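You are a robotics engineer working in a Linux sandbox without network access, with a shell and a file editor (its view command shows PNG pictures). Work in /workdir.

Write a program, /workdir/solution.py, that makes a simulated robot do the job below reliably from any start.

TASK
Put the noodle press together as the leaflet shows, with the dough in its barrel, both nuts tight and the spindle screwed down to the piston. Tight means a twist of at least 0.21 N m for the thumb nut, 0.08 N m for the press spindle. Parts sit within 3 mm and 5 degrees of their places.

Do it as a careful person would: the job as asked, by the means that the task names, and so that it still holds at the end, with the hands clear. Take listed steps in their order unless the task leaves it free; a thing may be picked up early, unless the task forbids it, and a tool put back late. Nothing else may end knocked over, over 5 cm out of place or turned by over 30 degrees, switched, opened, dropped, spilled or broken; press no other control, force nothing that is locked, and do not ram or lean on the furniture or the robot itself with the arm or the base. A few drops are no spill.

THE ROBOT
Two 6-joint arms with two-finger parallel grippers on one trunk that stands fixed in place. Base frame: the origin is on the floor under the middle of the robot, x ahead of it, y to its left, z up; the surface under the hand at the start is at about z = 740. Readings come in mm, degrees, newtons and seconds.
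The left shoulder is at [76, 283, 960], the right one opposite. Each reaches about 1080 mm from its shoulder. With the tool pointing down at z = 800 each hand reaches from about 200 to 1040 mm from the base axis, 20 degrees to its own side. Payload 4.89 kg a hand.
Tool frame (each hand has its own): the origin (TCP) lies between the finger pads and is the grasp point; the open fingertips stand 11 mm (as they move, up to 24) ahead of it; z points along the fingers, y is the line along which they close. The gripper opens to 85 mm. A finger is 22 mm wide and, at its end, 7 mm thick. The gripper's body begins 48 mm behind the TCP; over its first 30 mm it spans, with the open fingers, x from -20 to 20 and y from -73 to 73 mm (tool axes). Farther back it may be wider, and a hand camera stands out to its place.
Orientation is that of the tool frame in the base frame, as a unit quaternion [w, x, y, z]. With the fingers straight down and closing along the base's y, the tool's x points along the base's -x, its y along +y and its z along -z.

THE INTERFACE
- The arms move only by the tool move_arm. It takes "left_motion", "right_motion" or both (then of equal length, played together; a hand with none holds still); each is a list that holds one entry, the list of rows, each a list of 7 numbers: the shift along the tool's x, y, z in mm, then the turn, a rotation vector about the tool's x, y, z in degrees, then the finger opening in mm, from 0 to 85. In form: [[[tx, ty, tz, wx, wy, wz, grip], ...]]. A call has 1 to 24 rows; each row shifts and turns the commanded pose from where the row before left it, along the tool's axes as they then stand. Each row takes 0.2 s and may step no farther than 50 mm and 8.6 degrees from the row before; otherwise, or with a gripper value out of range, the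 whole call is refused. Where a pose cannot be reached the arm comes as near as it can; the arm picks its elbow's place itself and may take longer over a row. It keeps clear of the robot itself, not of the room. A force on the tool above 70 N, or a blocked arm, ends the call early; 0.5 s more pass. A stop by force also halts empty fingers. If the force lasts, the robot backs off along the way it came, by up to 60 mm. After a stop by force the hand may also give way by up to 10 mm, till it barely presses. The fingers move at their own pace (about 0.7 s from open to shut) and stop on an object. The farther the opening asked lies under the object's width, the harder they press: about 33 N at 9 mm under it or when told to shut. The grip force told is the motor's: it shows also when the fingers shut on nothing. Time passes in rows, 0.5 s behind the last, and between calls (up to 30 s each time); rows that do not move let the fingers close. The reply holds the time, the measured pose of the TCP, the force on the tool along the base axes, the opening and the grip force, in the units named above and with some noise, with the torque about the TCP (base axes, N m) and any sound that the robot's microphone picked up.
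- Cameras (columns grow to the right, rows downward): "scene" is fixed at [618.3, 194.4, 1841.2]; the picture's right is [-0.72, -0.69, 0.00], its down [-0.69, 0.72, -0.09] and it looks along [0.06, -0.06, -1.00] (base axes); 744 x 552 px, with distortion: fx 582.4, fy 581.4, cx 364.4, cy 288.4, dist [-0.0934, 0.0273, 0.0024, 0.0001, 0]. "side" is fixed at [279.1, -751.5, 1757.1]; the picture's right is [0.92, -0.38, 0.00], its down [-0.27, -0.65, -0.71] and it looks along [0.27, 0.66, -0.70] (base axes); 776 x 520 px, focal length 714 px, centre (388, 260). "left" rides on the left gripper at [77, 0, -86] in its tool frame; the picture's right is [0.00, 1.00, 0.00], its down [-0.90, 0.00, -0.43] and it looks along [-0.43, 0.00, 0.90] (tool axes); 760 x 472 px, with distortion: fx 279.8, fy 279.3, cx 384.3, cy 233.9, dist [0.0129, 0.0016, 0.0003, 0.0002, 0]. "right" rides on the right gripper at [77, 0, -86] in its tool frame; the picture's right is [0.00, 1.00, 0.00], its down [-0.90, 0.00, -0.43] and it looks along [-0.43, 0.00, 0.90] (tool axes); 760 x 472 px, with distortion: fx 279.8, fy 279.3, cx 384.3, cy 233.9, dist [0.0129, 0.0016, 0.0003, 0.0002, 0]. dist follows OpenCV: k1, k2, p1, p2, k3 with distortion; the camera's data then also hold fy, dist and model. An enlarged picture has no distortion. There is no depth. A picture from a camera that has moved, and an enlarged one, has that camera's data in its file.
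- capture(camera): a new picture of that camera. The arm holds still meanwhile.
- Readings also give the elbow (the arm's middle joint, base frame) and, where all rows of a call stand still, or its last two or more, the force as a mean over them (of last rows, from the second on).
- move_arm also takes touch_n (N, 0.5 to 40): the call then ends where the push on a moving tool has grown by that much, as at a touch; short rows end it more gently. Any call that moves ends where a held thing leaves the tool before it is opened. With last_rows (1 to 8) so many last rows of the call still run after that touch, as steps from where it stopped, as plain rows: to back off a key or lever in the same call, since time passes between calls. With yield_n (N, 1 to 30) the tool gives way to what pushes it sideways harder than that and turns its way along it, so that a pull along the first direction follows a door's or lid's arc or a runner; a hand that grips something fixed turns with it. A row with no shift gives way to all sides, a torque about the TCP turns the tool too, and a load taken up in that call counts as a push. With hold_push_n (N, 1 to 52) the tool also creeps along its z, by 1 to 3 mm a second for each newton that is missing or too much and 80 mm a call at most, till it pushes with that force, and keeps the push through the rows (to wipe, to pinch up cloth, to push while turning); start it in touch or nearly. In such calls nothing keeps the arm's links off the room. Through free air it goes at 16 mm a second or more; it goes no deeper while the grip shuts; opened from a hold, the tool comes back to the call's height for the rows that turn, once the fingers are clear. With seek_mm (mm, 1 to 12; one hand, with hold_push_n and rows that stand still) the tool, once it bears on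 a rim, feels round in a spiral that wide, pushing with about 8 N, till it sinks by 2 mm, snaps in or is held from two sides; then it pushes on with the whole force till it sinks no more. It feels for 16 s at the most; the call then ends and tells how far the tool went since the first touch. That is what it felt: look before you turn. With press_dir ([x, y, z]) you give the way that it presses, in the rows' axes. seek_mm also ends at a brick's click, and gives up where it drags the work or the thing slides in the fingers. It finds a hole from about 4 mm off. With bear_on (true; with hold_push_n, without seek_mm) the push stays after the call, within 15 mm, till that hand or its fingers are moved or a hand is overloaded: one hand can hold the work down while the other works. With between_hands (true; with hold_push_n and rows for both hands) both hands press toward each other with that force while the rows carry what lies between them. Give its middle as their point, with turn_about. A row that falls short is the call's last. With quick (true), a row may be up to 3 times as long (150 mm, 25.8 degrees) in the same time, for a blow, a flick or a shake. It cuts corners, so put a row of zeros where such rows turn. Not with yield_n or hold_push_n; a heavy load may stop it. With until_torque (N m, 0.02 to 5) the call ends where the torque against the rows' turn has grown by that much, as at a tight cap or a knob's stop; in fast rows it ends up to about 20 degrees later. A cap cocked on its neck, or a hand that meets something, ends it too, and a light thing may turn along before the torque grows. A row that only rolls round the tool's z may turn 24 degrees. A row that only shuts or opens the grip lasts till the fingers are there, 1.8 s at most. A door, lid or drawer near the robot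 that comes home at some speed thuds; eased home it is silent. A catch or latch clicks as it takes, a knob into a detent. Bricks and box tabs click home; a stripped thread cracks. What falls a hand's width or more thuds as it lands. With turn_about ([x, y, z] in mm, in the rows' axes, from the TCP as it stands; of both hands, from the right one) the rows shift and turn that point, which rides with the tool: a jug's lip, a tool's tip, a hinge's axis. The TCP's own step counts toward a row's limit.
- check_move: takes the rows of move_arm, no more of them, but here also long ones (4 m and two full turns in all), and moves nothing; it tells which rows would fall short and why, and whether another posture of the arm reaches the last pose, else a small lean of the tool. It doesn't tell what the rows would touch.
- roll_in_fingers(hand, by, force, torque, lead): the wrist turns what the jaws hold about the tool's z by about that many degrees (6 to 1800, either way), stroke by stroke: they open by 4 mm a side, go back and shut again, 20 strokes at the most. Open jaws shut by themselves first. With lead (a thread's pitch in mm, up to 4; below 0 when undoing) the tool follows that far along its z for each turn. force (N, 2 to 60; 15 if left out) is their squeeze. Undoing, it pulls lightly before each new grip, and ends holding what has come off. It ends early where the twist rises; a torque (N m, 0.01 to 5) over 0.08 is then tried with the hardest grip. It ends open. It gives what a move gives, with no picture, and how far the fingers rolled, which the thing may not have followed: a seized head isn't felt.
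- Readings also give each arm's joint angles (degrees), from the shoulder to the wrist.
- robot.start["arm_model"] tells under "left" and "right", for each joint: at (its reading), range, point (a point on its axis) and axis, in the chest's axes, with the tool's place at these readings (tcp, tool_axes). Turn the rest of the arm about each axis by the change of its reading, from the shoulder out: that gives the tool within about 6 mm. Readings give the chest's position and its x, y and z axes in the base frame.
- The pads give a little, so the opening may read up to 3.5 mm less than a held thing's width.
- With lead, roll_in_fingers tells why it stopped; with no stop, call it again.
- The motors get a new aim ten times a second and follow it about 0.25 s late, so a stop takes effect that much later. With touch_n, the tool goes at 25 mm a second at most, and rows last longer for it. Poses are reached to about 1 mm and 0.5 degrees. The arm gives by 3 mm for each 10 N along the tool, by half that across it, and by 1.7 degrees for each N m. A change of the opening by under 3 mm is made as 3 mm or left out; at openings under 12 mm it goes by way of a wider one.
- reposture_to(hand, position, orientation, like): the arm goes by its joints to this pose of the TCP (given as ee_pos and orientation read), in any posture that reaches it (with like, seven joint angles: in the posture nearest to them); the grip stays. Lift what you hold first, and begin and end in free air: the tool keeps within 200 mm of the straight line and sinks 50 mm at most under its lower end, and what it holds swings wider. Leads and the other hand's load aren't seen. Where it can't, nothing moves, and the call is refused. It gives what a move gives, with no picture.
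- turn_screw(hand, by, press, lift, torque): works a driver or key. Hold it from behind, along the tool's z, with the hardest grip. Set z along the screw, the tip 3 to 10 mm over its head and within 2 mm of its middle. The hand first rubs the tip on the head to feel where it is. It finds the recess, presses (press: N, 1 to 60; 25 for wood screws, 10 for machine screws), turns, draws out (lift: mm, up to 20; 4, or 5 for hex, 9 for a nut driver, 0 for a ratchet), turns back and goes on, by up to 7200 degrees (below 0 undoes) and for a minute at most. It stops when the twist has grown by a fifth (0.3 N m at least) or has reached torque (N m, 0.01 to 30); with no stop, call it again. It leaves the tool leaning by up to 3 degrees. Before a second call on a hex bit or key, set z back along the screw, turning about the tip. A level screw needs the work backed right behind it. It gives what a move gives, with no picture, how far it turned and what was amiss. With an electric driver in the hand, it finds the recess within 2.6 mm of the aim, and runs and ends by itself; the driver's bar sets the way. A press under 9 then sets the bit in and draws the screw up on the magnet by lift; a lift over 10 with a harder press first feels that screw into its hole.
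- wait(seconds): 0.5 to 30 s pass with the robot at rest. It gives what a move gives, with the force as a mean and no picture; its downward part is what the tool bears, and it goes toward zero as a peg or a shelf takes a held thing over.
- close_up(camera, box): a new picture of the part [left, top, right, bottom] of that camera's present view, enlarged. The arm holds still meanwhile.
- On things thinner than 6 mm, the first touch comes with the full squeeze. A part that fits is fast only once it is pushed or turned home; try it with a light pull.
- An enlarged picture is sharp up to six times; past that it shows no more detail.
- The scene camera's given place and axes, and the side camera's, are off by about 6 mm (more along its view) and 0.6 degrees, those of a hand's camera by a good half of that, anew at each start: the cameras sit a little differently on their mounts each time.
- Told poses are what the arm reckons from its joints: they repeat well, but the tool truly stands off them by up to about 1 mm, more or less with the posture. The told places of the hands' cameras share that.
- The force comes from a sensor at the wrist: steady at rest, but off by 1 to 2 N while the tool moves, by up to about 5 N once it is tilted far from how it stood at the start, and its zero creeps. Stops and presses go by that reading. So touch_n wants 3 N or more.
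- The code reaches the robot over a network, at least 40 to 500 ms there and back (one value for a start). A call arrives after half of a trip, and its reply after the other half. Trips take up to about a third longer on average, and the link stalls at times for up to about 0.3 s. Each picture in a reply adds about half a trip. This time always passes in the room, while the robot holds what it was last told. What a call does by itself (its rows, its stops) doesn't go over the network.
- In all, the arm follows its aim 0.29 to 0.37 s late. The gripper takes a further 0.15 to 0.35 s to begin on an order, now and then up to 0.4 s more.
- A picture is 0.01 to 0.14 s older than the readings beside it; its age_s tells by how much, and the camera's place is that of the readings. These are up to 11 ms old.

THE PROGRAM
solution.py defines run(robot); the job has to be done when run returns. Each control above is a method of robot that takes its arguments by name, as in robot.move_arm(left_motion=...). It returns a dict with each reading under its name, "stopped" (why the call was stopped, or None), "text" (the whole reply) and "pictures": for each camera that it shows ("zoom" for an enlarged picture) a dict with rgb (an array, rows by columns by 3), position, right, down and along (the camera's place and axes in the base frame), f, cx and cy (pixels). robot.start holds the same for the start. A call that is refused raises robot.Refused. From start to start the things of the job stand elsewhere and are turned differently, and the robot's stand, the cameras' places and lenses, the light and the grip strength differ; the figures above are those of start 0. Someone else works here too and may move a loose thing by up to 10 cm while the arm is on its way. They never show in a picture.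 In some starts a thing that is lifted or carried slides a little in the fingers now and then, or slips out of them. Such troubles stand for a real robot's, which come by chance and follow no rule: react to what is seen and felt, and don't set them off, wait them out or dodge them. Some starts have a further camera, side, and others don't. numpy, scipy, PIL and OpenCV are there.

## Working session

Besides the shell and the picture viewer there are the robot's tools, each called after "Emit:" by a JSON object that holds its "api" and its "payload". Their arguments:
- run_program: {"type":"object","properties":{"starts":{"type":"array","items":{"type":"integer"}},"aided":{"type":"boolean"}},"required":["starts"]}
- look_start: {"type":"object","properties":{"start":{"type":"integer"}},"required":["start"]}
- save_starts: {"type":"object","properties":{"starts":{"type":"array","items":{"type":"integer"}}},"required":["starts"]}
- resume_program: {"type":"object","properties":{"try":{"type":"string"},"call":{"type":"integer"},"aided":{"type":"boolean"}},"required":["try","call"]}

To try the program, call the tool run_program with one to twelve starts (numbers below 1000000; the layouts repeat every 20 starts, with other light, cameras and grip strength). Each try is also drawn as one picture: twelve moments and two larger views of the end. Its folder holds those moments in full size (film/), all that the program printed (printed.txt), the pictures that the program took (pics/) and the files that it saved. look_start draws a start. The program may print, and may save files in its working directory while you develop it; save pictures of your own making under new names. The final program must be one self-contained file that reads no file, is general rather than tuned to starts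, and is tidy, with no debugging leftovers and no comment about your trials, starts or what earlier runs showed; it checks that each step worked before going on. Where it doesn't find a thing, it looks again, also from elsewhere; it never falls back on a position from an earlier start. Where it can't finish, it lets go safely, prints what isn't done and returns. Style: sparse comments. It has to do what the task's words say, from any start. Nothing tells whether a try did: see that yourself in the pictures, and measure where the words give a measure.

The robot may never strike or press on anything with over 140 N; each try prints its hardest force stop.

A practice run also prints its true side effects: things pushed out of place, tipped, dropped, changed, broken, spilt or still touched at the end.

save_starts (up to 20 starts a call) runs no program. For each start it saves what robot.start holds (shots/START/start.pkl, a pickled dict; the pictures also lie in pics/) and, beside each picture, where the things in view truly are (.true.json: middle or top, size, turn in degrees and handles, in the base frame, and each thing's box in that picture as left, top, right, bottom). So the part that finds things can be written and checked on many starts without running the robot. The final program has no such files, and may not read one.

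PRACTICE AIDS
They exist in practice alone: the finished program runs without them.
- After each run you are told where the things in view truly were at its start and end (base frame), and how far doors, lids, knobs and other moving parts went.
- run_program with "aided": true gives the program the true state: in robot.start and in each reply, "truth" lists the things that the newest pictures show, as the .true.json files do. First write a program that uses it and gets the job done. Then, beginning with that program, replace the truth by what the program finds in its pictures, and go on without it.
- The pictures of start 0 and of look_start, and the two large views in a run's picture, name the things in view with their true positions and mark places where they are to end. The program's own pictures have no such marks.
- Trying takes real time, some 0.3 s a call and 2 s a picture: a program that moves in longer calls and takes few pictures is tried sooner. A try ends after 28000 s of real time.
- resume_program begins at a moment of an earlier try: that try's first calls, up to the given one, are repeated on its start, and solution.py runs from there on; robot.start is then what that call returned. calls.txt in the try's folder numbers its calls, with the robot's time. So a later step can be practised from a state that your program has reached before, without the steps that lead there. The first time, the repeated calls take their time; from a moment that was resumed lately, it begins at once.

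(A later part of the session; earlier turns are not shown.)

```bash
cd /workdir; cat src/60_world.py src/70_plan.py
```

```text
# ---------------------------------------------------------------- what is where

CONVINCING, DOUBTFUL = 0.42, 0.28
GRID = 4.0
SEARCH_ORDER = ["foot", "holder", "rest", "saucer", "plate", "bar", "dish", "die", "dough", "column", "spindle",
                "tube", "barrel", "piston", "nut"]


def disc(diameter):
    return cv2.getStructuringElement(cv2.MORPH_ELLIPSE, [int(diameter / GRID) | 1] * 2)


def warped(picture, view):
    H = view.lens @ (inv(view.pose) @ picture.pose)[:3, :3] @ np.linalg.inv(picture.lens)
    image = cv2.warpPerspective(cv2.cvtColor(picture.rgb, cv2.COLOR_RGB2RGBA), H, view.size)
    return image[..., :3].copy(), image[..., 3] == 255


def plan_view(eye, corners, scale):
    """A camera at the eye that looks straight down and just takes in the corners."""
    low, high = corners.min(0), corners.max(0)
    f = scale * (eye[2] - low[2])
    lens = np.array([[f, 0, scale * (high[1] - eye[1])], [0, f, scale * (high[0] - eye[0])], [0, 0, 1]])
    return View(at(DOWN @ turn(z=-90), eye), lens, (scale * (high - low)[1::-1]).astype(int))


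class World:
    def __init__(self, link, hands):
        self.link, self.hands, self.height, self.scene_error = link, hands, 740.0, np.eye(4)
        kinds = [step.kind for step in STEPS] + ["foot", "holder", "rest", "saucer"]
        self.things = [Thing(kind) for kind in sorted(kinds, key=SEARCH_ORDER.index)]
        self.foot, self.holder = self.things[:2]
        self.corners, self.spots, self.clutter, self.walls = None, None, np.empty((0, 3)), []

    def standing(self, *skipped):
        return [thing for thing in self.things if thing.pose is not None and thing not in skipped]

    def press(self):
        return [self.foot] + [thing for thing in self.things if thing.step]

    def partner(self, hand):
        return self.hands[hand is self.hands[0]]

    def goal(self, step):
        return self.foot.pose @ shift(step.along, 0, step.height)

    def spots_near(self, point, reach):
        return self.spots[norm(self.spots[:, :2] - point[:2], axis=1) < reach]

    def free_spots(self, thing):
        """A few roomy spots on the table within easy reach, the best first."""
        spots = self.spots[::11]
        cloud = np.vstack([other.points[::15] for other in self.standing(thing)] + [self.clutter[::5]])
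        rim = [cv2.pointPolygonTest(np.float32(self.corners[:, :2]), spot[:2], True) for spot in spots]
        room = np.minimum(cKDTree(cloud[:, :2]).query(spots[:, :2])[0], rim) - thing.shape.radius
        merit = room.clip(max=70) - 0.12 * norm(spots[:, :2] - [560, 0], axis=1) - 1000 * (room < 10)
        for _ in range(3):
            yield spots[merit.argmax()]
            merit[norm(spots - spots[merit.argmax()], axis=1) < 120] -= 100

    def overhead(self):
        """A sharp picture of the whole table, pieced together from close-ups of the scene camera."""
        wide = developed(self.link.call("capture", camera="scene"))
        grid = np.dstack([*np.mgrid[200:1400:GRID, -900:900:GRID], np.full((300, 450), self.height)])
        wide.table_tone = commonest(sample(wide.tones, wide.project(grid[75:160, 150:320])).reshape(-1, 3))
        if self.corners is None:
            bare = cv2.morphologyEx(np.uint8(sample(wide.layer("table"), wide.project(grid)) > 0.5),
                                    cv2.MORPH_OPEN, disc(30))
            rim = max(cv2.findContours(bare, cv2.RETR_EXTERNAL, cv2.CHAIN_APPROX_NONE)[0], key=cv2.contourArea)
            self.corners = grid[0, 0] + lifted(cv2.boxPoints(cv2.minAreaRect(rim))[:, ::-1] * GRID, 0)
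        corners = apply(inv(self.scene_error), self.corners)
        view = plan_view(wide.pose[:3, 3], corners, 1.3)
        rough = warped(wide, view)[0]
        rgb = rough.copy()
        uv = wide.project(corners).clip(0, wide.size)
        cuts = np.linspace(uv.min(0), uv.max(0), 4)
        for i, j in itertools.product(range(3), repeat=2):
            low, high = cuts[[i, j], [0, 1]], cuts[[i + 1, j + 1], [0, 1]]
            tile, inside = warped(self.link.close_up("scene", wide.size, low - 5, high + 5), view)
            if inside.any():
                gain = np.median((rough[inside][::40] + 1.0) / (tile[inside][::40] + 1.0))
                rgb[inside] = (tile[inside] * gain.clip(0.5, 2)).clip(0, 255)
        picture = Picture(rgb, self.scene_error @ view.pose, view.lens)
        picture.table_tone = commonest(picture.tones[::8, ::8].reshape(-1, 3))
        self.map_room(picture, grid)
        return picture

    def map_room(self, picture, grid):
        """Finds the free part of the table, the bulky things on it and the walls beyond its far and left edges."""
        table = np.zeros(grid.shape[:2], np.uint8)
        cv2.fillPoly(table, [np.int32((self.corners - grid[0, 0])[:, 1::-1] / GRID)], 1)
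        covered = np.uint8(sample(picture.layer("table", 2), picture.project(grid)) < 0.4)
        bulky = cv2.morphologyEx(covered, cv2.MORPH_OPEN, disc(160))
        self.spots = grid[cv2.erode(np.uint8(table > cv2.erode(bulky, disc(60))), disc(24)) > 0]
        for _ in range(8):
            bulky = cv2.dilate(bulky, None) & cv2.morphologyEx(covered, cv2.MORPH_OPEN, np.ones((17, 17)))
        bulky &= cv2.erode(table, disc(60))
        # One picture tells no heights, so a bulky thing is taken to rise steeply from its rim.
        tops = (1.5 * GRID * cv2.distanceTransform(bulky | 1 - cv2.erode(table, disc(60)), cv2.DIST_L2, 5)).clip(70, 290)
        cells = bulky[::2, ::2] > 0
        self.clutter = grid[::2, ::2][cells] + tops[::2, ::2][cells, None] * UP
        self.recentre(np.eye(4))

    def recentre(self, error):
        """Corrects all that the scene camera has told."""
        self.scene_error = error @ self.scene_error
        self.corners, self.spots, self.clutter = (apply(error, X) for X in (self.corners, self.spots, self.clutter))
        for thing in self.standing():
            thing.place(error @ thing.pose)
        normals = unit(self.corners - np.roll(self.corners, 1, axis=0))
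        self.walls = [(n, (self.corners @ n).max() + 5) for n in normals[normals[:, :2].argmax(0)]]

    def find(self, thing, picture, spots, thorough):
        others, attitudes = self.standing(thing), ATTITUDES[thing.kind]
        fits = []
        if thing.kind == "column" and self.holder.pose is not None:
            ghosts = [Thing("column", self.holder.pose @ shift(x, 0, 8)) for x in HOLDER_SOCKETS]
            fits = [fit([ghost], [picture], [1, 1, 0, 0.5, 0.5, 1], others, finest=0.6) for ghost in ghosts
                    if all(norm(ghost.middle - other.middle) > 20 for other in others)]
        for group in ([attitudes] if thorough else [attitudes[:1], attitudes[1:]]):
            if thorough or not any(found.score > (CONVINCING if thing.kind == "column" else 0.66) for found in fits):
                fits += sightings(thing.kind, group, picture, spots, others)
        best = max(fits, key=lambda found: found.score, default=Fit(0, None, 0))
        thing.place(best.pose if best.score > (0.22 if thing.kind == "rest" else CONVINCING) else None)

    def refresh(self, picture, things, leeway):
        """Follows the things that are in sight, and looks about for those that are not where they were."""
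        for thing in things:
            others = self.standing(thing)
            if thing.pose is None:
                self.find(thing, picture, self.spots[picture.shows(self.spots)], thorough=False)
            elif visibility(picture, thing, others) > 0.4:
                found = fit([thing], [picture], [leeway, leeway, 0, 0, 0, 2], others, finest=0.6)
                if found.score > CONVINCING:
                    thing.place(found.pose)
                else:
                    self.find(thing, picture, self.spots_near(thing.middle, 150), thorough=False)

    def measure(self, thing, pictures):
        """Finds just how a thing lies, and which way up. It counts as level unless a slant fits clearly better."""
        others, fits = self.standing(thing), []
        flipped = thing.pose @ shift(z=thing.shape.high[2]) @ UPTURNED
        for pose, doubt in [(thing.pose, 0)] + [(flipped, 0.03)] * (thing.kind not in REVERSIBLE):
            level = refit(Thing(thing.kind, pose), pictures, [5, 5, 2, 0, 0, 3], others)
            slanted = refit(Thing(thing.kind, level.pose), pictures, [4, 4, 5, 7, 7, 3], others)
            fits += [(level.score - doubt, level), (slanted.score - doubt - 0.03, slanted)]
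        found = max(fits, key=lambda entry: entry[0])[1]
        if found.worst < CONVINCING:
            raise Setback(f"the {thing.kind} is not where it seemed to be")
        thing.place(found.pose)

    def loose(self):
        return [thing for thing in self.things[1:] if not thing.step
                and not any(hand.load and hand.load.thing is thing for hand in self.hands)]

    def snap(self, hand, points=None, margin=0.0):
        picture = hand.snap(points, margin)
        spots = self.spots[::7][picture.shows(self.spots[::7])]
        spots = spots[::len(spots) // 300 + 1]
        spots = spots[picture.shows(spots, self.standing())]
        if len(spots) > 40:
            tone = commonest(sample(picture.tones, picture.project(spots)[None])[0])
            if hand.table_tone is None or norm((tone - hand.table_tone)[:2]) < 0.12:
                hand.table_tone = tone
        picture.table_tone = hand.table_tone
        return picture

    def watch(self, hand, thing):
        """Pictures of a thing at the press from both hands, each set right by how the press appears in it."""
        press = self.press()
        points = np.vstack([part.points for part in (thing, *press)])
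        pictures = [self.snap(camera, points, 8) for camera in (hand, self.partner(hand))]
        for picture, leeway in zip(pictures, (1, 2)):
            picture.gripper = pictures[0].gripper
            found = fit(press, [picture], [leeway, leeway, leeway / 2, 0, 0, 0], [thing])
            if found.score < DOUBTFUL:
                raise Setback("the press is not where it was")
            picture.pose = self.foot.pose @ inv(found.pose) @ picture.pose
        return pictures

    def gaps(self, hand, tool, opening, skipped=None):
        """How far the gripper and the arm are from each obstacle, in mm."""
        q = posture(hand.side, tool, slack=6)
        if q is None:
            return np.array([-FAR])
        centres, radii = link_balls(hand.side, q)
        other = self.partner(hand)
        planes = [(-UP, -self.height), *self.walls]
        gaps = [limit - gripper_reach(tool, opening, n) for n, limit in planes]
        arm = [limit - (centres @ n + radii)[LINK_BALLS[:, 4] > 0].max() for n, limit in planes]
        ours, theirs = bulk(hand.side, tool), bulk(other.side, other.pose)
        arm.append((cdist(ours[:, :3], theirs[:, :3]) - ours[:, 3:] - theirs[:, 3]).min())
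        arm.append(gripper_gap(tool, opening, centres[LINK_BALLS[:, 4] < 2], 60))
        arm.append(box_gap(*BODY, ours[12:, :3], ours[12:, 3]))
        middle = apply(tool, [0, 0, -60])
        clouds = [thing.points for thing in self.standing(skipped)
                  if norm(thing.middle - middle) < thing.shape.radius + 400]
        for cloud in clouds + [self.clutter[norm(self.clutter - middle, axis=1) < 400]]:
            if len(cloud):
                if norm(cloud[::5] - middle, axis=1).min() < 160:
                    gaps.append(gripper_gap(tool, opening, cloud))
                low = centres[:, 2] - radii < cloud[:, 2].max() + FAR
                arm.append((cdist(centres[low], cloud[::3]) - radii[low, None]).min(initial=FAR))
        return np.array(gaps + [2 * min(arm) - 15])

    def load_gap(self, shape, pose):
        clouds = [thing.points for thing in self.standing()] + [self.clutter]
        return min(apply(pose, shape.points)[:, 2].min() - self.height,
                   box_gap(shape.low[None], shape.high[None], apply(inv(pose), np.vstack(clouds)[::2])))


def bulk(side, tool):
    """Balls round a whole arm and its gripper."""
    return np.vstack([np.column_stack(link_balls(side, posture(side, tool, slack=360))),
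                      [*apply(tool, [15, 0, -65]), 105]])


def visibility(view, thing, others):
    face = apply(thing.pose, thing.shape.face(apply(inv(thing.pose), view.pose[:3, 3]), 60)[:, :3])
    return view.shows(face, others).sum() / max(len(face), 1)


# ---------------------------------------------------------------- planning

CLEAR, APPROACH, LIFT, CRUISE = 18.0, 60.0, 45.0, 115.0


def raised(T, by):
    return shift(z=by) @ T


def backed(tool, by=APPROACH):
    return tool @ shift(z=-by)


def parking(side):
    return at(DOWN, (220, -300 * INWARD[side], 1060))


def post(world, side):
    """Where an idle hand waits, out of the other's way and with its camera on the press."""
    outward = -INWARD[side]
    wrist = np.array([350, outward * np.clip(outward * world.foot.middle[1] + 400, 330, 470), 1290])
    return shift(*wrist) @ turn(z=heading(world.foot.middle - wrist)) @ turn(y=-38) @ DOWN @ shift(z=TOOL_LENGTH)


def leg(side, A, B):
    """Poses from A to B, one a row, that start and end gently and turn the wrist the way its joints allow."""
    a, b = posture(side, A, slack=360), posture(side, B, slack=360)

    def pose(share):
        return at(joint_frames(side, a + share * (b - a))[-1], A[:3, 3] + share * (B - A)[:3, 3])

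    turning = 8 * max(norm(rotvec(inv(pose(k / 8)) @ pose((k + 1) / 8))) for k in range(8))
    rows = np.arange(int(max(norm((B - A)[:3, 3]) / 40, turning / 8)) + 3)
    pace = np.minimum(rows, rows[::-1]).clip(0, 2) + 1
    return [pose(share) for share in np.cumsum(pace) / pace.sum()] if apart(A, B) + abs((B - A)[2, 3]) > 0.5 else []


def apart(A, B):
    return norm((A - B)[:2, 3]) + 1.5 * norm(rotvec(inv(A) @ B))


def route(world, hand, goal):
    """A free way to the goal: up, across as low as is safe, and down."""
    start, side, load = hand.pose, hand.side, hand.load

    def room(tool):
        return np.array([world.gaps(hand, tool, hand.span).min(),
                         world.load_gap(load.thing.shape, tool @ inv(load.grip)) if load else FAR])

    def free(tool):
        need = np.min([gap - 1.5 + 0.1 * apart(tool, end) for end, gap in ends], axis=0)
        return (room(tool) >= need.clip(-14, CLEAR)).all()

    def aloft(tool, level):
        lowest = -gripper_reach(tool, hand.span, -UP)
        if load:
            lowest = min(lowest, apply(tool @ inv(load.grip), load.thing.shape.points)[:, 2].min())
        tool = raised(tool, max(0, world.height + level - lowest))
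        inward = unit(arm_base(side) - tool[:3, 3]) * [1, 1, 0]
        nearer = (shift(*way * inward) @ tool for way in range(0, 150, 15))
        return next((T for T in nearer if posture(side, T, slack=3) is not None), tool)

    ends = [(end, room(end).clip(max=CLEAR - 6)) for end in (start, goal)]
    levels = ([0] if apart(start, goal) < 200 else []) + list(CRUISE + np.arange(0, 240, 30))
    for hub, level in itertools.product([None, (520, -250 * INWARD[side], 1120)], levels):
        up, over = aloft(start, level), aloft(goal, level)
        stops = [start, up, *([at(up, hub), at(over, hub)] if hub else []), over, goal]
        if all(map(free, stops[1:])):
            poses = [pose for A, B in itertools.pairwise(stops) for pose in leg(side, A, B)]
            if all(map(free, poses)) and all(free(between(A, B, 0.5)) for A, B in itertools.pairwise(poses)):
                return poses
    raise Setback(f"the {side} hand has no free way")


def viewpoint(world, hand, thing, like, eyes=()):
    """A pose, not far from the given one, that shows the thing from another side than the eyes do."""
    rays = [apply(turn(z=around) @ turn(y=slant), UP) for around in range(0, 360, 30) for slant in (15, 30, 45)]
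    rays = [ray for ray in rays if all(ray @ unit(eye - thing.middle) < 0.8 for eye in eyes)]
    options, others = [], world.standing(thing)
    for attitude in (at(like, 0), *(turn(z=yaw) @ DOWN for yaw in range(0, 360, 60))):
        for ray, farther in itertools.product(rays, (0, 60, 140)):
            eye = thing.middle + ray * (165 + 0.7 * thing.shape.radius + farther)
            tool = at(attitude, eye - (attitude @ hand.mount)[:3, 3])
            options.append((effort(hand.side, like, tool) + norm(rotvec(inv(like) @ tool)) / 40 + farther / 100, tool))
    best = (np.inf, None)
    for cost, tool in sorted(options, key=lambda option: option[0]):
        if cost < best[0] and world.gaps(hand, tool, hand.span).min() > CLEAR + 4:
            cost += 8 * (1 - visibility(hand.view(tool), thing, others))
            best = min(best, (cost, tool), key=lambda option: option[0])
    if best[1] is None:
        raise Setback(f"the {hand.side} hand cannot get a view of the {thing.kind}")
    return best[1]


def grip_of(hold, yaw=0, tilt=0):
    return turn(z=yaw) @ hold.frame @ turn(y=tilt) @ DOWN @ shift(z=hold.depth - fingertip(hold.width))


def spins(kind, pose):
    return [pose @ turn(z=yaw) for yaw in range(0, 360, SPIN.get(kind, 15))]


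Plan = namedtuple("Plan", "cost hand tool grip width opening goal release final", defaults=[None] * 7 + [True])


class Planner:
    """Chooses the hand and the grip that take a thing to a goal."""

    def __init__(self, world, thing, hands, whim=0.0):
        self.world, self.thing, self.hands, self.stances = world, thing, hands, {}
        self.ways = sorted(((hold.cost + abs(abs(tilt) - hold.tilts[0]) / 20 + whim * DICE.random(), hold, tilt)
                            for hold in HOLDS[thing.kind] for tilt in {s * t for t in hold.tilts for s in (1, -1)}),
                           key=lambda way: way[0])

    def stance(self, hand, tool, width, rise):
        """The cost of gripping or letting go at this pose, and the opening for it."""
        key = (hand.side, width, rise, *tool.round(2).flat)
        if key not in self.stances:
            self.stances[key] = min((extra + self.crowding(hand, tool, width + play, rise), width + play)
                                    for play, extra in ((18, 0), (9, 1.5)))
        return self.stances[key]

    def crowding(self, hand, tool, opening, rise):
        cost = 0
        for pose in (tool, raised(tool, rise), backed(tool), backed(tool, 25), raised(tool, 20)):
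            gaps = self.world.gaps(hand, pose, opening, self.thing)
            if gaps.min() < 1.5 or posture(hand.side, pose) is None:
                return np.inf
            cost = max(cost, 4 * np.exp(-gaps / 5).sum())
        return cost

    def off_table(self, tool, hold):
        """How far the tool has to stay back to spare the table, or None if the thing is then not between the pads."""
        missing = self.world.height + 1.9 + gripper_reach(tool, hold.width, -UP)
        back = np.ceil(max(missing, 0) / max(-tool[2, 2], 0.01))
        return back if back <= max(hold.depth - 2, 0) else None

    def transfer(self, pose, goals, rise):
        best, limit = Plan(np.inf), np.inf
        for (base, hold, tilt), hand in itertools.product(self.ways, self.hands):
            if base > limit:
                break
            reach = norm((pose[:3, 3] - arm_base(hand.side))[:2]) / 200
            for start, yaw in itertools.product(both_ways(self.thing.kind, pose), hold.turns):
                grip = grip_of(hold, yaw, tilt)
                back = self.off_table(start @ grip, hold)
                if back is None or gripper_gap(grip, hold.width + 9, self.thing.shape.points) < 1:
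                    continue
                grip = backed(grip, back)
                tool = start @ grip
                cost, opening = self.stance(hand, tool, hold.width, LIFT)
                cost += base + reach + back / 3 + 0.2 * effort(hand.side, hand.pose, backed(tool))
                for goal in goals:
                    if cost < best.cost and self.off_table(goal @ grip, hold) == 0:
                        more, release = self.stance(hand, goal @ grip, hold.width, rise)
                        if cost + more < best.cost:
                            more += 0.2 * effort(hand.side, tool, goal @ grip)
                        if cost + more < best.cost:
                            best = Plan(cost + more, hand, tool, grip, hold.width, opening, goal, release)
                            limit = min(limit, base + 2.1)
        return best

    def resting_places(self):
        """Poses in which the thing could be put down on the table, each with the turns that are as good."""
        kind = self.thing.kind
        for spot, attitude in itertools.product(self.world.free_spots(self.thing), RESTS.get(kind, [UPRIGHT])):
            for yaw in range(0, SPIN.get(kind, 1) if attitude is UPRIGHT else 360, 30):
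                yield spins(kind, resting(kind, turn(z=yaw) @ attitude, spot))

    def direct(self, pose, step):
        seat = raised(self.world.goal(step), step.short)
        goals = spins("nut" if step.kind in THREADS else step.kind, seat)
        return self.transfer(pose, goals, step.slide - step.short + 35)

    def plan(self, step):
        """The way to the thing's place, or else to a spot on the table from which there is one."""
        plan = self.direct(self.thing.pose, step)
        if plan.hand:
            return plan
        for places in self.resting_places():
            plan = self.transfer(self.thing.pose, places, LIFT)
            if plan.hand and self.direct(plan.goal, step).hand:
                return plan._replace(final=False)
        raise Setback("no grip on it is free")

    def way_down(self):
        """A place on the table for the thing as it is held, and the opening with which to let go."""
        hand, = self.hands
        _, grip, width = hand.load
        for height, places in itertools.product((0, 4, 15), self.resting_places()):
            options = [(*self.stance(hand, raised(place, height) @ grip, width, LIFT), k) for k, place in enumerate(places)]
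            cost, opening, k = min(options)
            if cost < np.inf:
                return raised(places[k], height), opening
        raise Setback("there is no room to put it down")
```

```bash
cd /workdir; cat src/80_job.py; cat exp/probe.py
```

```text
# ---------------------------------------------------------------- the job

class Job:
    def __init__(self, robot):
        link = Link(robot)
        self.hands = [Hand(link, side) for side in INWARD]
        self.world = World(link, self.hands)
        self.done, self.doubted, self.calibrated = [], set(), False

    def carry_out(self):
        setbacks = 0
        while len(self.done) < len(STEPS):
            step = STEPS[len(self.done)]
            try:
                if setbacks or not self.calibrated:
                    self.survey()
                self.advance(step, whim=setbacks)
                self.done.append(step)
                self.doubted.clear()
                setbacks = 0
            except Setback as setback:
                print(f"{step.kind}: {setback}")
                setbacks += 1
                if setbacks == 8:
                    break

    def advance(self, step, whim):
        world = self.world
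        for _ in range(3):
            if not any(thing.step == step for thing in world.things):
                plan = self.fetch(step, whim)
                if plan.final:
                    self.insert(plan, step)
                else:
                    self.put_down(plan.hand, plan.goal, plan.release)
                self.travel(plan.hand, post(world, plan.hand.side))
        thing = next((thing for thing in world.things if thing.step == step), None)
        if not thing:
            raise Setback("no grip leads to its place")
        if step.kind in THREADS:
            self.tighten(thing)

    def travel(self, hand, goal):
        hand.follow(route(self.world, hand, goal))
        hand.check_load()
        if norm((hand.pose - goal)[:3, 3]) > 8 or norm(rotvec(inv(hand.pose) @ goal)) > 4:
            raise Setback(f"the {hand.side} hand did not get through")

    def nearest(self, point):
        return min(self.hands, key=lambda hand: norm(point - arm_base(hand.side)))

    def withdraw(self):
        """Puts down what the hands hold and takes them away from the table."""
        for hand in sorted(self.hands, key=lambda hand: -hand.pose[0, 3]):
            if hand.load:
                self.put_down(hand, *Planner(self.world, hand.load.thing, [hand]).way_down())
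            if self.world.spots is None:
                hand.line(raised(hand.pose, max(0, 1060 - hand.pose[2, 3])))
            self.travel(hand, parking(hand.side))

    def survey(self):
        world = self.world
        self.withdraw()
        picture = world.overhead()
        world.refresh(picture, [world.foot] * (not self.calibrated) + world.loose(), 8)
        if world.foot.pose is None:
            raise Setback("the foot of the press is not in sight")
        if not self.calibrated:
            self.calibrate()
        for hand in self.hands:
            self.travel(hand, post(world, hand.side))

    def calibrate(self):
        """Finds from several views of the foot where it stands and how the cameras sit on the hands."""
        world, foot, shots = self.world, self.world.foot, []
        marks = foot.shape.points[:60]
        for k, hand in enumerate(self.hands):
            eyes = []
            for yaw in (-100, 100, 0):
                like = at(turn(z=yaw) @ DOWN, foot.middle + 150 * UP)
                self.travel(hand, viewpoint(world, hand, foot, like, eyes))
                picture = world.snap(hand, foot.points, 30)
                found = refit(foot, [picture], [15, 15, 5, 0.7, 0.7, 2], [])
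                if found.score < CONVINCING:
                    raise Setback("the foot is not where it seemed to be")
                eyes.append(picture.pose[:3, 3])
                shots.append((k, picture.gripper[0], apply(inv(picture.pose) @ found.pose, marks)))
            self.travel(hand, post(world, hand.side))

        def model(x):
            errors = x[4:].reshape(2, 9) * [3, 3, 3, 0.3, 0.3, 0.3, 0.6, 0.6, 0.6]
            return foot.pose @ shift(*x[:3] * [20, 20, 0.3]) @ turn(z=2 * x[3]), MOUNT @ nudges(errors[:, :6]), errors[:, 6:]

        def misses(x):
            pose, mounts, biases = model(x)
            return np.r_[x, np.ravel([apply(shift(*biases[k]) @ tool @ mounts[k], seen) - apply(pose, marks)
                                      for k, tool, seen in shots]) * 0.7]

        pose, mounts, biases = model(least_squares(misses, np.zeros(22)).x)
        for hand, mount, bias in zip(self.hands, mounts, biases):
            hand.mount, hand.bias = mount, bias
        world.recentre(pose @ inv(foot.pose))
        self.calibrated = True

    def choose(self, step):
        things = [thing for thing in self.world.loose() if thing.kind == step.kind]
        found = [thing for thing in things if thing.pose is not None]
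        if not found:
            raise Setback("it is nowhere to be seen")
        return min(found, key=lambda thing: norm(thing.middle - self.world.goal(step)[:3, 3]))

    def glance(self, hand, target):
        """Makes sure that the things round the target are still where they were."""
        world = self.world
        picture = world.snap(hand)
        for thing in set(world.loose()) & set(world.standing()):
            others = world.standing(thing)
            if (norm(thing.middle - target.middle) < thing.shape.radius + 130
                    and visibility(picture, thing, others) > 0.6):
                found = fit([thing], [picture], [5, 5, 0, 0, 0, 1.5], others, finest=0.6)
                if found.score > CONVINCING:
                    thing.place(found.pose)
                elif found.score < DOUBTFUL and thing not in self.doubted:
                    self.doubted.add(thing)
                    raise Setback(f"the {thing.kind} is not where it was")

    def inspect(self, hand, thing):
        pictures, like = [], at(DOWN, thing.middle + 100 * UP)
        hand.grip(85)
        for _ in range(2):
            like = viewpoint(self.world, hand, thing, like, [picture.pose[:3, 3] for picture in pictures])
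            self.travel(hand, like)
            if not pictures:
                self.glance(hand, thing)
            pictures.append(self.world.snap(hand, thing.points, 15))
        self.world.measure(thing, pictures)

    def fetch(self, step, whim):
        world, thing = self.world, self.choose(step)
        hand = self.nearest(thing.middle)
        self.inspect(hand, thing)
        plan = Planner(world, thing, [hand], whim).direct(thing.pose, step)
        if plan.cost > 16:
            self.travel(hand, post(world, hand.side))
            plan = Planner(world, thing, self.hands, whim).plan(step)
        self.pick(plan, thing)
        return plan

    def pick(self, plan, thing):
        world, hand = self.world, plan.hand
        hand.grip(plan.opening)
        self.travel(hand, backed(plan.tool))
        found = fit([thing], [world.snap(hand, thing.points, 10)], [1.2, 1.2, 0, 0, 0, 0.3], world.standing(thing))
        if found.score < CONVINCING:
            raise Setback("it is no longer where it was")
        tool = found.pose @ inv(thing.pose) @ plan.tool
        thing.place(found.pose)
        hand.line(backed(tool, APPROACH - 5))
        hand.feel(tool, 4)
        if norm((hand.pose - tool)[:3, 3]) > 3:
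            hand.line(backed(tool))
            raise Setback("the fingers met something")
        hand.aim(tool, np.zeros(3))
        hand.grip(plan.width - 5 if thing.kind == "dough" else 0)
        hand.load = Load(thing, plan.grip, plan.width)
        if not hand.holds():
            self.let_go(hand, plan.opening)
            raise Setback("the fingers missed it")
        thing.place(None)
        hand.feel(raised(tool, LIFT), 12)
        hand.check_load()
        if hand.pose[2, 3] < tool[2, 3] + LIFT - 5:
            hand.feel(tool, 12)
            self.let_go(hand, plan.opening)
            raise Setback("it caught on something")

    def let_go(self, hand, opening):
        hand.load.thing.place(hand.pose @ inv(hand.load.grip))
        hand.load = None
        hand.grip(opening)
        hand.line(backed(hand.pose), 15.0)

    def put_down(self, hand, goal, opening):
        tool = goal @ hand.load.grip
        self.travel(hand, raised(tool, LIFT))
        hand.feel(raised(tool, -1.5), 4)
        self.let_go(hand, opening)

    def line_up(self, hand, goal):
        """Sees how the thing sits in the fingers and brings it to the goal."""
        world, kind = self.world, hand.load.thing.kind
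        for _ in range(3):
            ghost, press = Thing(kind, hand.pose @ inv(hand.load.grip)), world.press()
            pictures = world.watch(hand, ghost)
            found = refit(ghost, pictures, [1.5, 0.7, 1.5, 0.7, 1.5, 0.7], press, hand.pose)
            slid = refit(ghost, pictures, [7, 1.5, 7, 2, 10, 3], press, hand.pose)
            if slid.score > found.score + 0.02:
                found = slid
            if found.score < DOUBTFUL:
                raise Setback("it has shifted in the fingers")
            hand.load = hand.load._replace(grip=inv(aligned(kind, found.pose, ghost.pose)) @ hand.pose)
            miss = norm(apply(goal, ghost.shape.points) - apply(hand.pose @ inv(hand.load.grip), ghost.shape.points), axis=1).max()
            hand.line(goal @ hand.load.grip, 10.0)
            hand.check_load()
            if miss < 4:
                return

    def insert(self, plan, step):
        hand, thing, depth = plan.hand, plan.hand.load.thing, step.slide - step.short
        above = raised(plan.goal, depth + 25)
        self.travel(hand, above @ plan.grip)
        for _ in range(4):
            self.line_up(hand, above)
            grip = hand.load.grip
            hand.aim(raised(plan.goal, depth + 5) @ grip, inv(grip)[:3, 3])
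            if self.lower(hand, (plan.goal @ grip)[2, 3], depth):
                self.let_go(hand, plan.release)
                self.confirm(hand, thing, step, step.short if step.kind in THREADS else 0)
                return
            hand.line(at(hand.pose, [*hand.pose[:2, 3], (above @ grip)[2, 3]]), 10.0)
        raise Setback("it does not go in")

    def lower(self, hand, height, depth):
        """Slides the held thing home, giving way where it rubs, and tells whether it got there."""
        for force in (5, 8, 11):
            push = hand.reading("wrist_force")
            hand.feel(raised(hand.pose, height - 1 - hand.pose[2, 3]), force)
            left = hand.pose[2, 3] - height
            if left < 2.5 or not hand.holds():
                return True
            if left > depth - 3:
                return False
            hand.line(shift(*0.25 * (hand.reading("wrist_force") - push)[:2].clip(-6, 6), 1.5) @ hand.pose)
        return left < 6

    def confirm(self, hand, thing, step, proud=0):
        """Checks that a thing that was let go sits in its place, or no more than so many mm proud of it."""
        world, goal = self.world, self.world.goal(step)
        goal = aligned("nut" if step.kind in THREADS else step.kind, goal, thing.pose)
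        thing.step = None
        pictures, press = world.watch(hand, thing), world.press()
        found = refit(Thing(thing.kind, raised(goal, proud)), pictures, [1, 1, 1.5, 0.7, 0.7, 3], press)
        stuck = refit(thing, pictures, [3, 3, 6, 4, 4, 8], press)
        if stuck.score > found.score + 0.04:
            found = stuck
        x, y, z = (inv(goal) @ found.pose)[:3, 3]
        if found.score < CONVINCING:
            thing.place(None)
            raise Setback("it is not to be seen in its place")
        if np.hypot(x, y) > 3 or not -3 < z < proud + 2.8 or lean(found.pose) > 4.5:
            thing.place(found.pose)
            raise Setback("it does not sit right")
        thing.place(aligned("nut", raised(goal, z.clip(0, proud)), found.pose) if step.kind in THREADS else goal)
        thing.step = step

    def take_hold(self, hand, thing, seat):
        """Sets the open fingers round a screwed thing with the wrist wound back, and gives the wrist's roll."""
        thread, grip = THREADS[thing.kind], grip_of(HOLDS[thing.kind][-1])
        tools = [pose @ grip for pose in spins(thing.kind, aligned("nut", seat, thing.pose))]
        tool = max((T for T in tools if posture(hand.side, T) is not None), key=lambda T: posture(hand.side, T)[5])
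        roll = posture(hand.side, tool)[5]
        if norm((hand.pose - tool)[:3, 3]) > 20:
            self.travel(hand, backed(tool))
        else:
            if thread.lift:
                hand.line(backed(hand.pose, thread.lift))
            hand.roll(posture(hand.side, hand.pose, slack=20)[5] - roll)
        if hand.pose[2, 3] > tool[2, 3] + 5 and hand.feel(tool, 5):
            hand.line(backed(tool))
            raise Setback("the fingers met something")
        hand.aim(tool, np.zeros(3))
        return roll

    def tighten(self, thing):
        thread, hold, hand = THREADS[thing.kind], HOLDS[thing.kind][-1], self.nearest(thing.middle)
        seat = raised(self.world.goal(thing.step), 2)
        free_run, snug, tight = 360 * (thing.pose[2, 3] - seat[2, 3]) / thread.pitch, False, False
        hand.grip(hold.width + 14)
        for _ in range(20):
            stroke = self.take_hold(hand, thing, seat) - thread.end
            slack = hand.twist() if snug else 0
            hand.grip(0)
            if abs(hand.width - hold.width) > 5:
                break
            if snug:
                for _ in range(16):
                    hand.roll(3, pitch=thread.pitch)
                    if tight := hand.twist() - slack > thread.twist:
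                        break
                snug = False
            else:
                hand.line(backed(hand.pose, -0.8))
                snug = hand.roll(stroke, 24.0 if free_run > stroke else 14.0, thread.pitch, until_torque=0.09)
                free_run -= stroke
            thing.place(aligned("nut", thing.pose, hand.pose @ inv(grip_of(hold))))
            if tight:
                break
            hand.grip(hold.width + 14)
        hand.grip(hold.width + 14)
        hand.line(backed(hand.pose), 15.0)
        if not tight:
            raise Setback("it does not get tight")
        self.confirm(hand, thing, thing.step)
        self.travel(hand, post(self.world, hand.side))


def run(robot):
    job = Job(robot)
    job.carry_out()
    try:
        job.withdraw()
    except Setback as setback:
        print(f"The hands could not withdraw: {setback}")
    missing = [step.kind for step in STEPS if step not in job.done]
    print("Not done: " + ", ".join(missing) if missing else "The noodle press is put together.")


# ---- development probe (not part of the final program)
import pickle as _pk, time as _tm, os as _os, sys as _sys, traceback as _tb
np.set_printoptions(precision=1, suppress=True, linewidth=200)
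_S = {"t": 0, "n": 0, "pic": 0, "fit": 0, "truth": {}, "job": None}
def _log(*a):
    with open("log.txt", "a") as f: print(f"[{_S['n']} t{_S['t']:.0f}]", *a, file=f)
def _dump(name, o):
    with open(name, "ab") as f: _pk.dump(o, f)
_call = Link.call
def _c(self, control, **k):
    _S["n"] += 1
    r = _call(self, control, **k)
    _S["t"] = r.get("t", _S["t"])
    if r.get("truth"):
        _S["truth"] = r["truth"]
    if control == "move_arm":
        a = "left" if "left_motion" in k else "right"
        g = {x: v for x, v in k.items() if "motion" not in x}
        fr = [f.name for f in _tb.extract_stack()[:-1] if f.name not in ("<genexpr>", "run", "follow", "g")][-3:]
        _log("   mv", a[0], ">".join(fr), len(k[a + "_motion"][0]), g or "", r[a + "_ee_pos"], "F", r[a + "_wrist_force"], "Mz", r[a + "_moment"][2], "w", r[a + "_grip_width"], r[a + "_gripper_force"], ("STOP " + r["stopped"][:110]) if r["stopped"] else "")
        odd = [l for l in r["text"].split("\n") if not l.startswith(("left_", "right_", "chest", "t:", "stopped in", "left joints allow", "right joints allow")) and l.strip()]
        if odd: _log("   txt", " | ".join(odd)[:300])
    return r
Link.call = _c
def _pid(p):
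    if not hasattr(p, "id"):
        p.id = _S["pic"] = _S["pic"] + 1
        _dump("pictures.pkl", (p.id, cv2.imencode(".jpg", p.rgb[..., ::-1], [cv2.IMWRITE_JPEG_QUALITY, 97, cv2.IMWRITE_JPEG_SAMPLING_FACTOR, cv2.IMWRITE_JPEG_SAMPLING_FACTOR_444])[1], _S["truth"]))
    return dict(id=p.id, pose=p.pose, lens=p.lens, gripper=p.gripper, tone=p.table_tone)
_NAMES = {"bar": "bridge bar", "plate": "cradle plate", "column": "column", "foot": "press foot", "dough": "dough roll"}
def _err(kind, pose):
    m = apply(pose, SHAPES[kind].middle)
    e = [m - t["centre"] for t in _S["truth"] if "centre" in t and (t["name"] == _NAMES[kind] if kind in _NAMES else kind in t["name"])]
    return f"err {min(e, key=norm)}" if e else ""
_fit = fit
def fit(things, pictures, leeway, others=(), axes=np.eye(4), finest=0.25):
    t0 = _tm.process_time()
    r = _fit(things, pictures, leeway, others, axes, finest)
    names = [f.name for f in _tb.extract_stack()[:-1] if f.name not in ("g", "<listcomp>", "<genexpr>")]
    if "sightings" in names and finest == 1.0: return r
    _S["fit"] += 1
    who = ">".join(names[-2:])
    _dump("fits.pkl", dict(n=_S["fit"], who=who, things=[(t.kind, t.pose) for t in things], pictures=[_pid(p) for p in pictures], leeway=leeway, others=[(t.kind, t.pose) for t in others], axes=axes, finest=finest, result=tuple(r)))
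    d = r.pose @ inv(things[0].pose)
    _log("  fit" if not (names[-1] == "refit" and finest > .5) and "sightings" not in names else "   rough", _S["fit"], who, things[0].kind, f"{r.score:.2f}/{r.worst:.2f}", "d", apply(d, things[0].middle) - things[0].middle, "at", r.pose[:3, 3], f"lean {lean(r.pose):.1f}", _err(things[0].kind, r.pose), f"{_tm.process_time() - t0:.1f}s")
    return r
def _wrap(cls, name, before=None, after=None):
    f = getattr(cls, name)
    def g(*a, **k):
        if before: before(*a, **k)
        r = f(*a, **k)
        if after: after(r, *a, **k)
        return r
    setattr(cls, name, g)
def _state(j, tag):
    w = j.world
    _dump("states.pkl", dict(tag=tag, n=_S["n"], things=[(t.kind, t.pose, t.step and tuple(t.step)) for t in w.things], corners=w.corners, spots=None if w.spots is None else w.spots.astype(np.float16), clutter=w.clutter.astype(np.float16), walls=w.walls,
          hands=[dict(side=h.side, pose=h.pose, opening=h.opening, mount=h.mount, load=h.load and (w.things.index(h.load.thing), h.load.grip, h.load.width)) for h in j.hands]))
_wrap(Job, "__init__", after=lambda r, j, robot: _S.update(job=j))
_wrap(Job, "advance", lambda j, step, whim: _log("STEP", step.kind, step.along, "try", whim))
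_wrap(Job, "pick", lambda j, p, t: _log(" PICK", t.kind, p.hand.side, f"cost {p.cost:.1f} tilt {180 - lean(p.tool):.0f}/{180 - lean(p.goal @ p.grip):.0f} width {p.width} open {p.opening}/{p.release} final {p.final}"))
_wrap(Job, "calibrate", after=lambda r, j: _log(" CAL", j.world.foot.pose[:3, 3], heading(j.world.foot.pose[:, 0]).round(2), [((inv(MOUNT) @ h.mount)[:3, 3], rotvec(inv(MOUNT) @ h.mount) * 10, h.bias) for h in j.hands]))
_wrap(World, "overhead", after=lambda r, w: _log(" OVERHEAD", _pid(r)["id"]))
def _sb(self, *a):
    Exception.__init__(self, *a); _log("SETBACK", *a)
    if _S["job"]: _state(_S["job"], a[0])
Setback.__init__ = _sb
```

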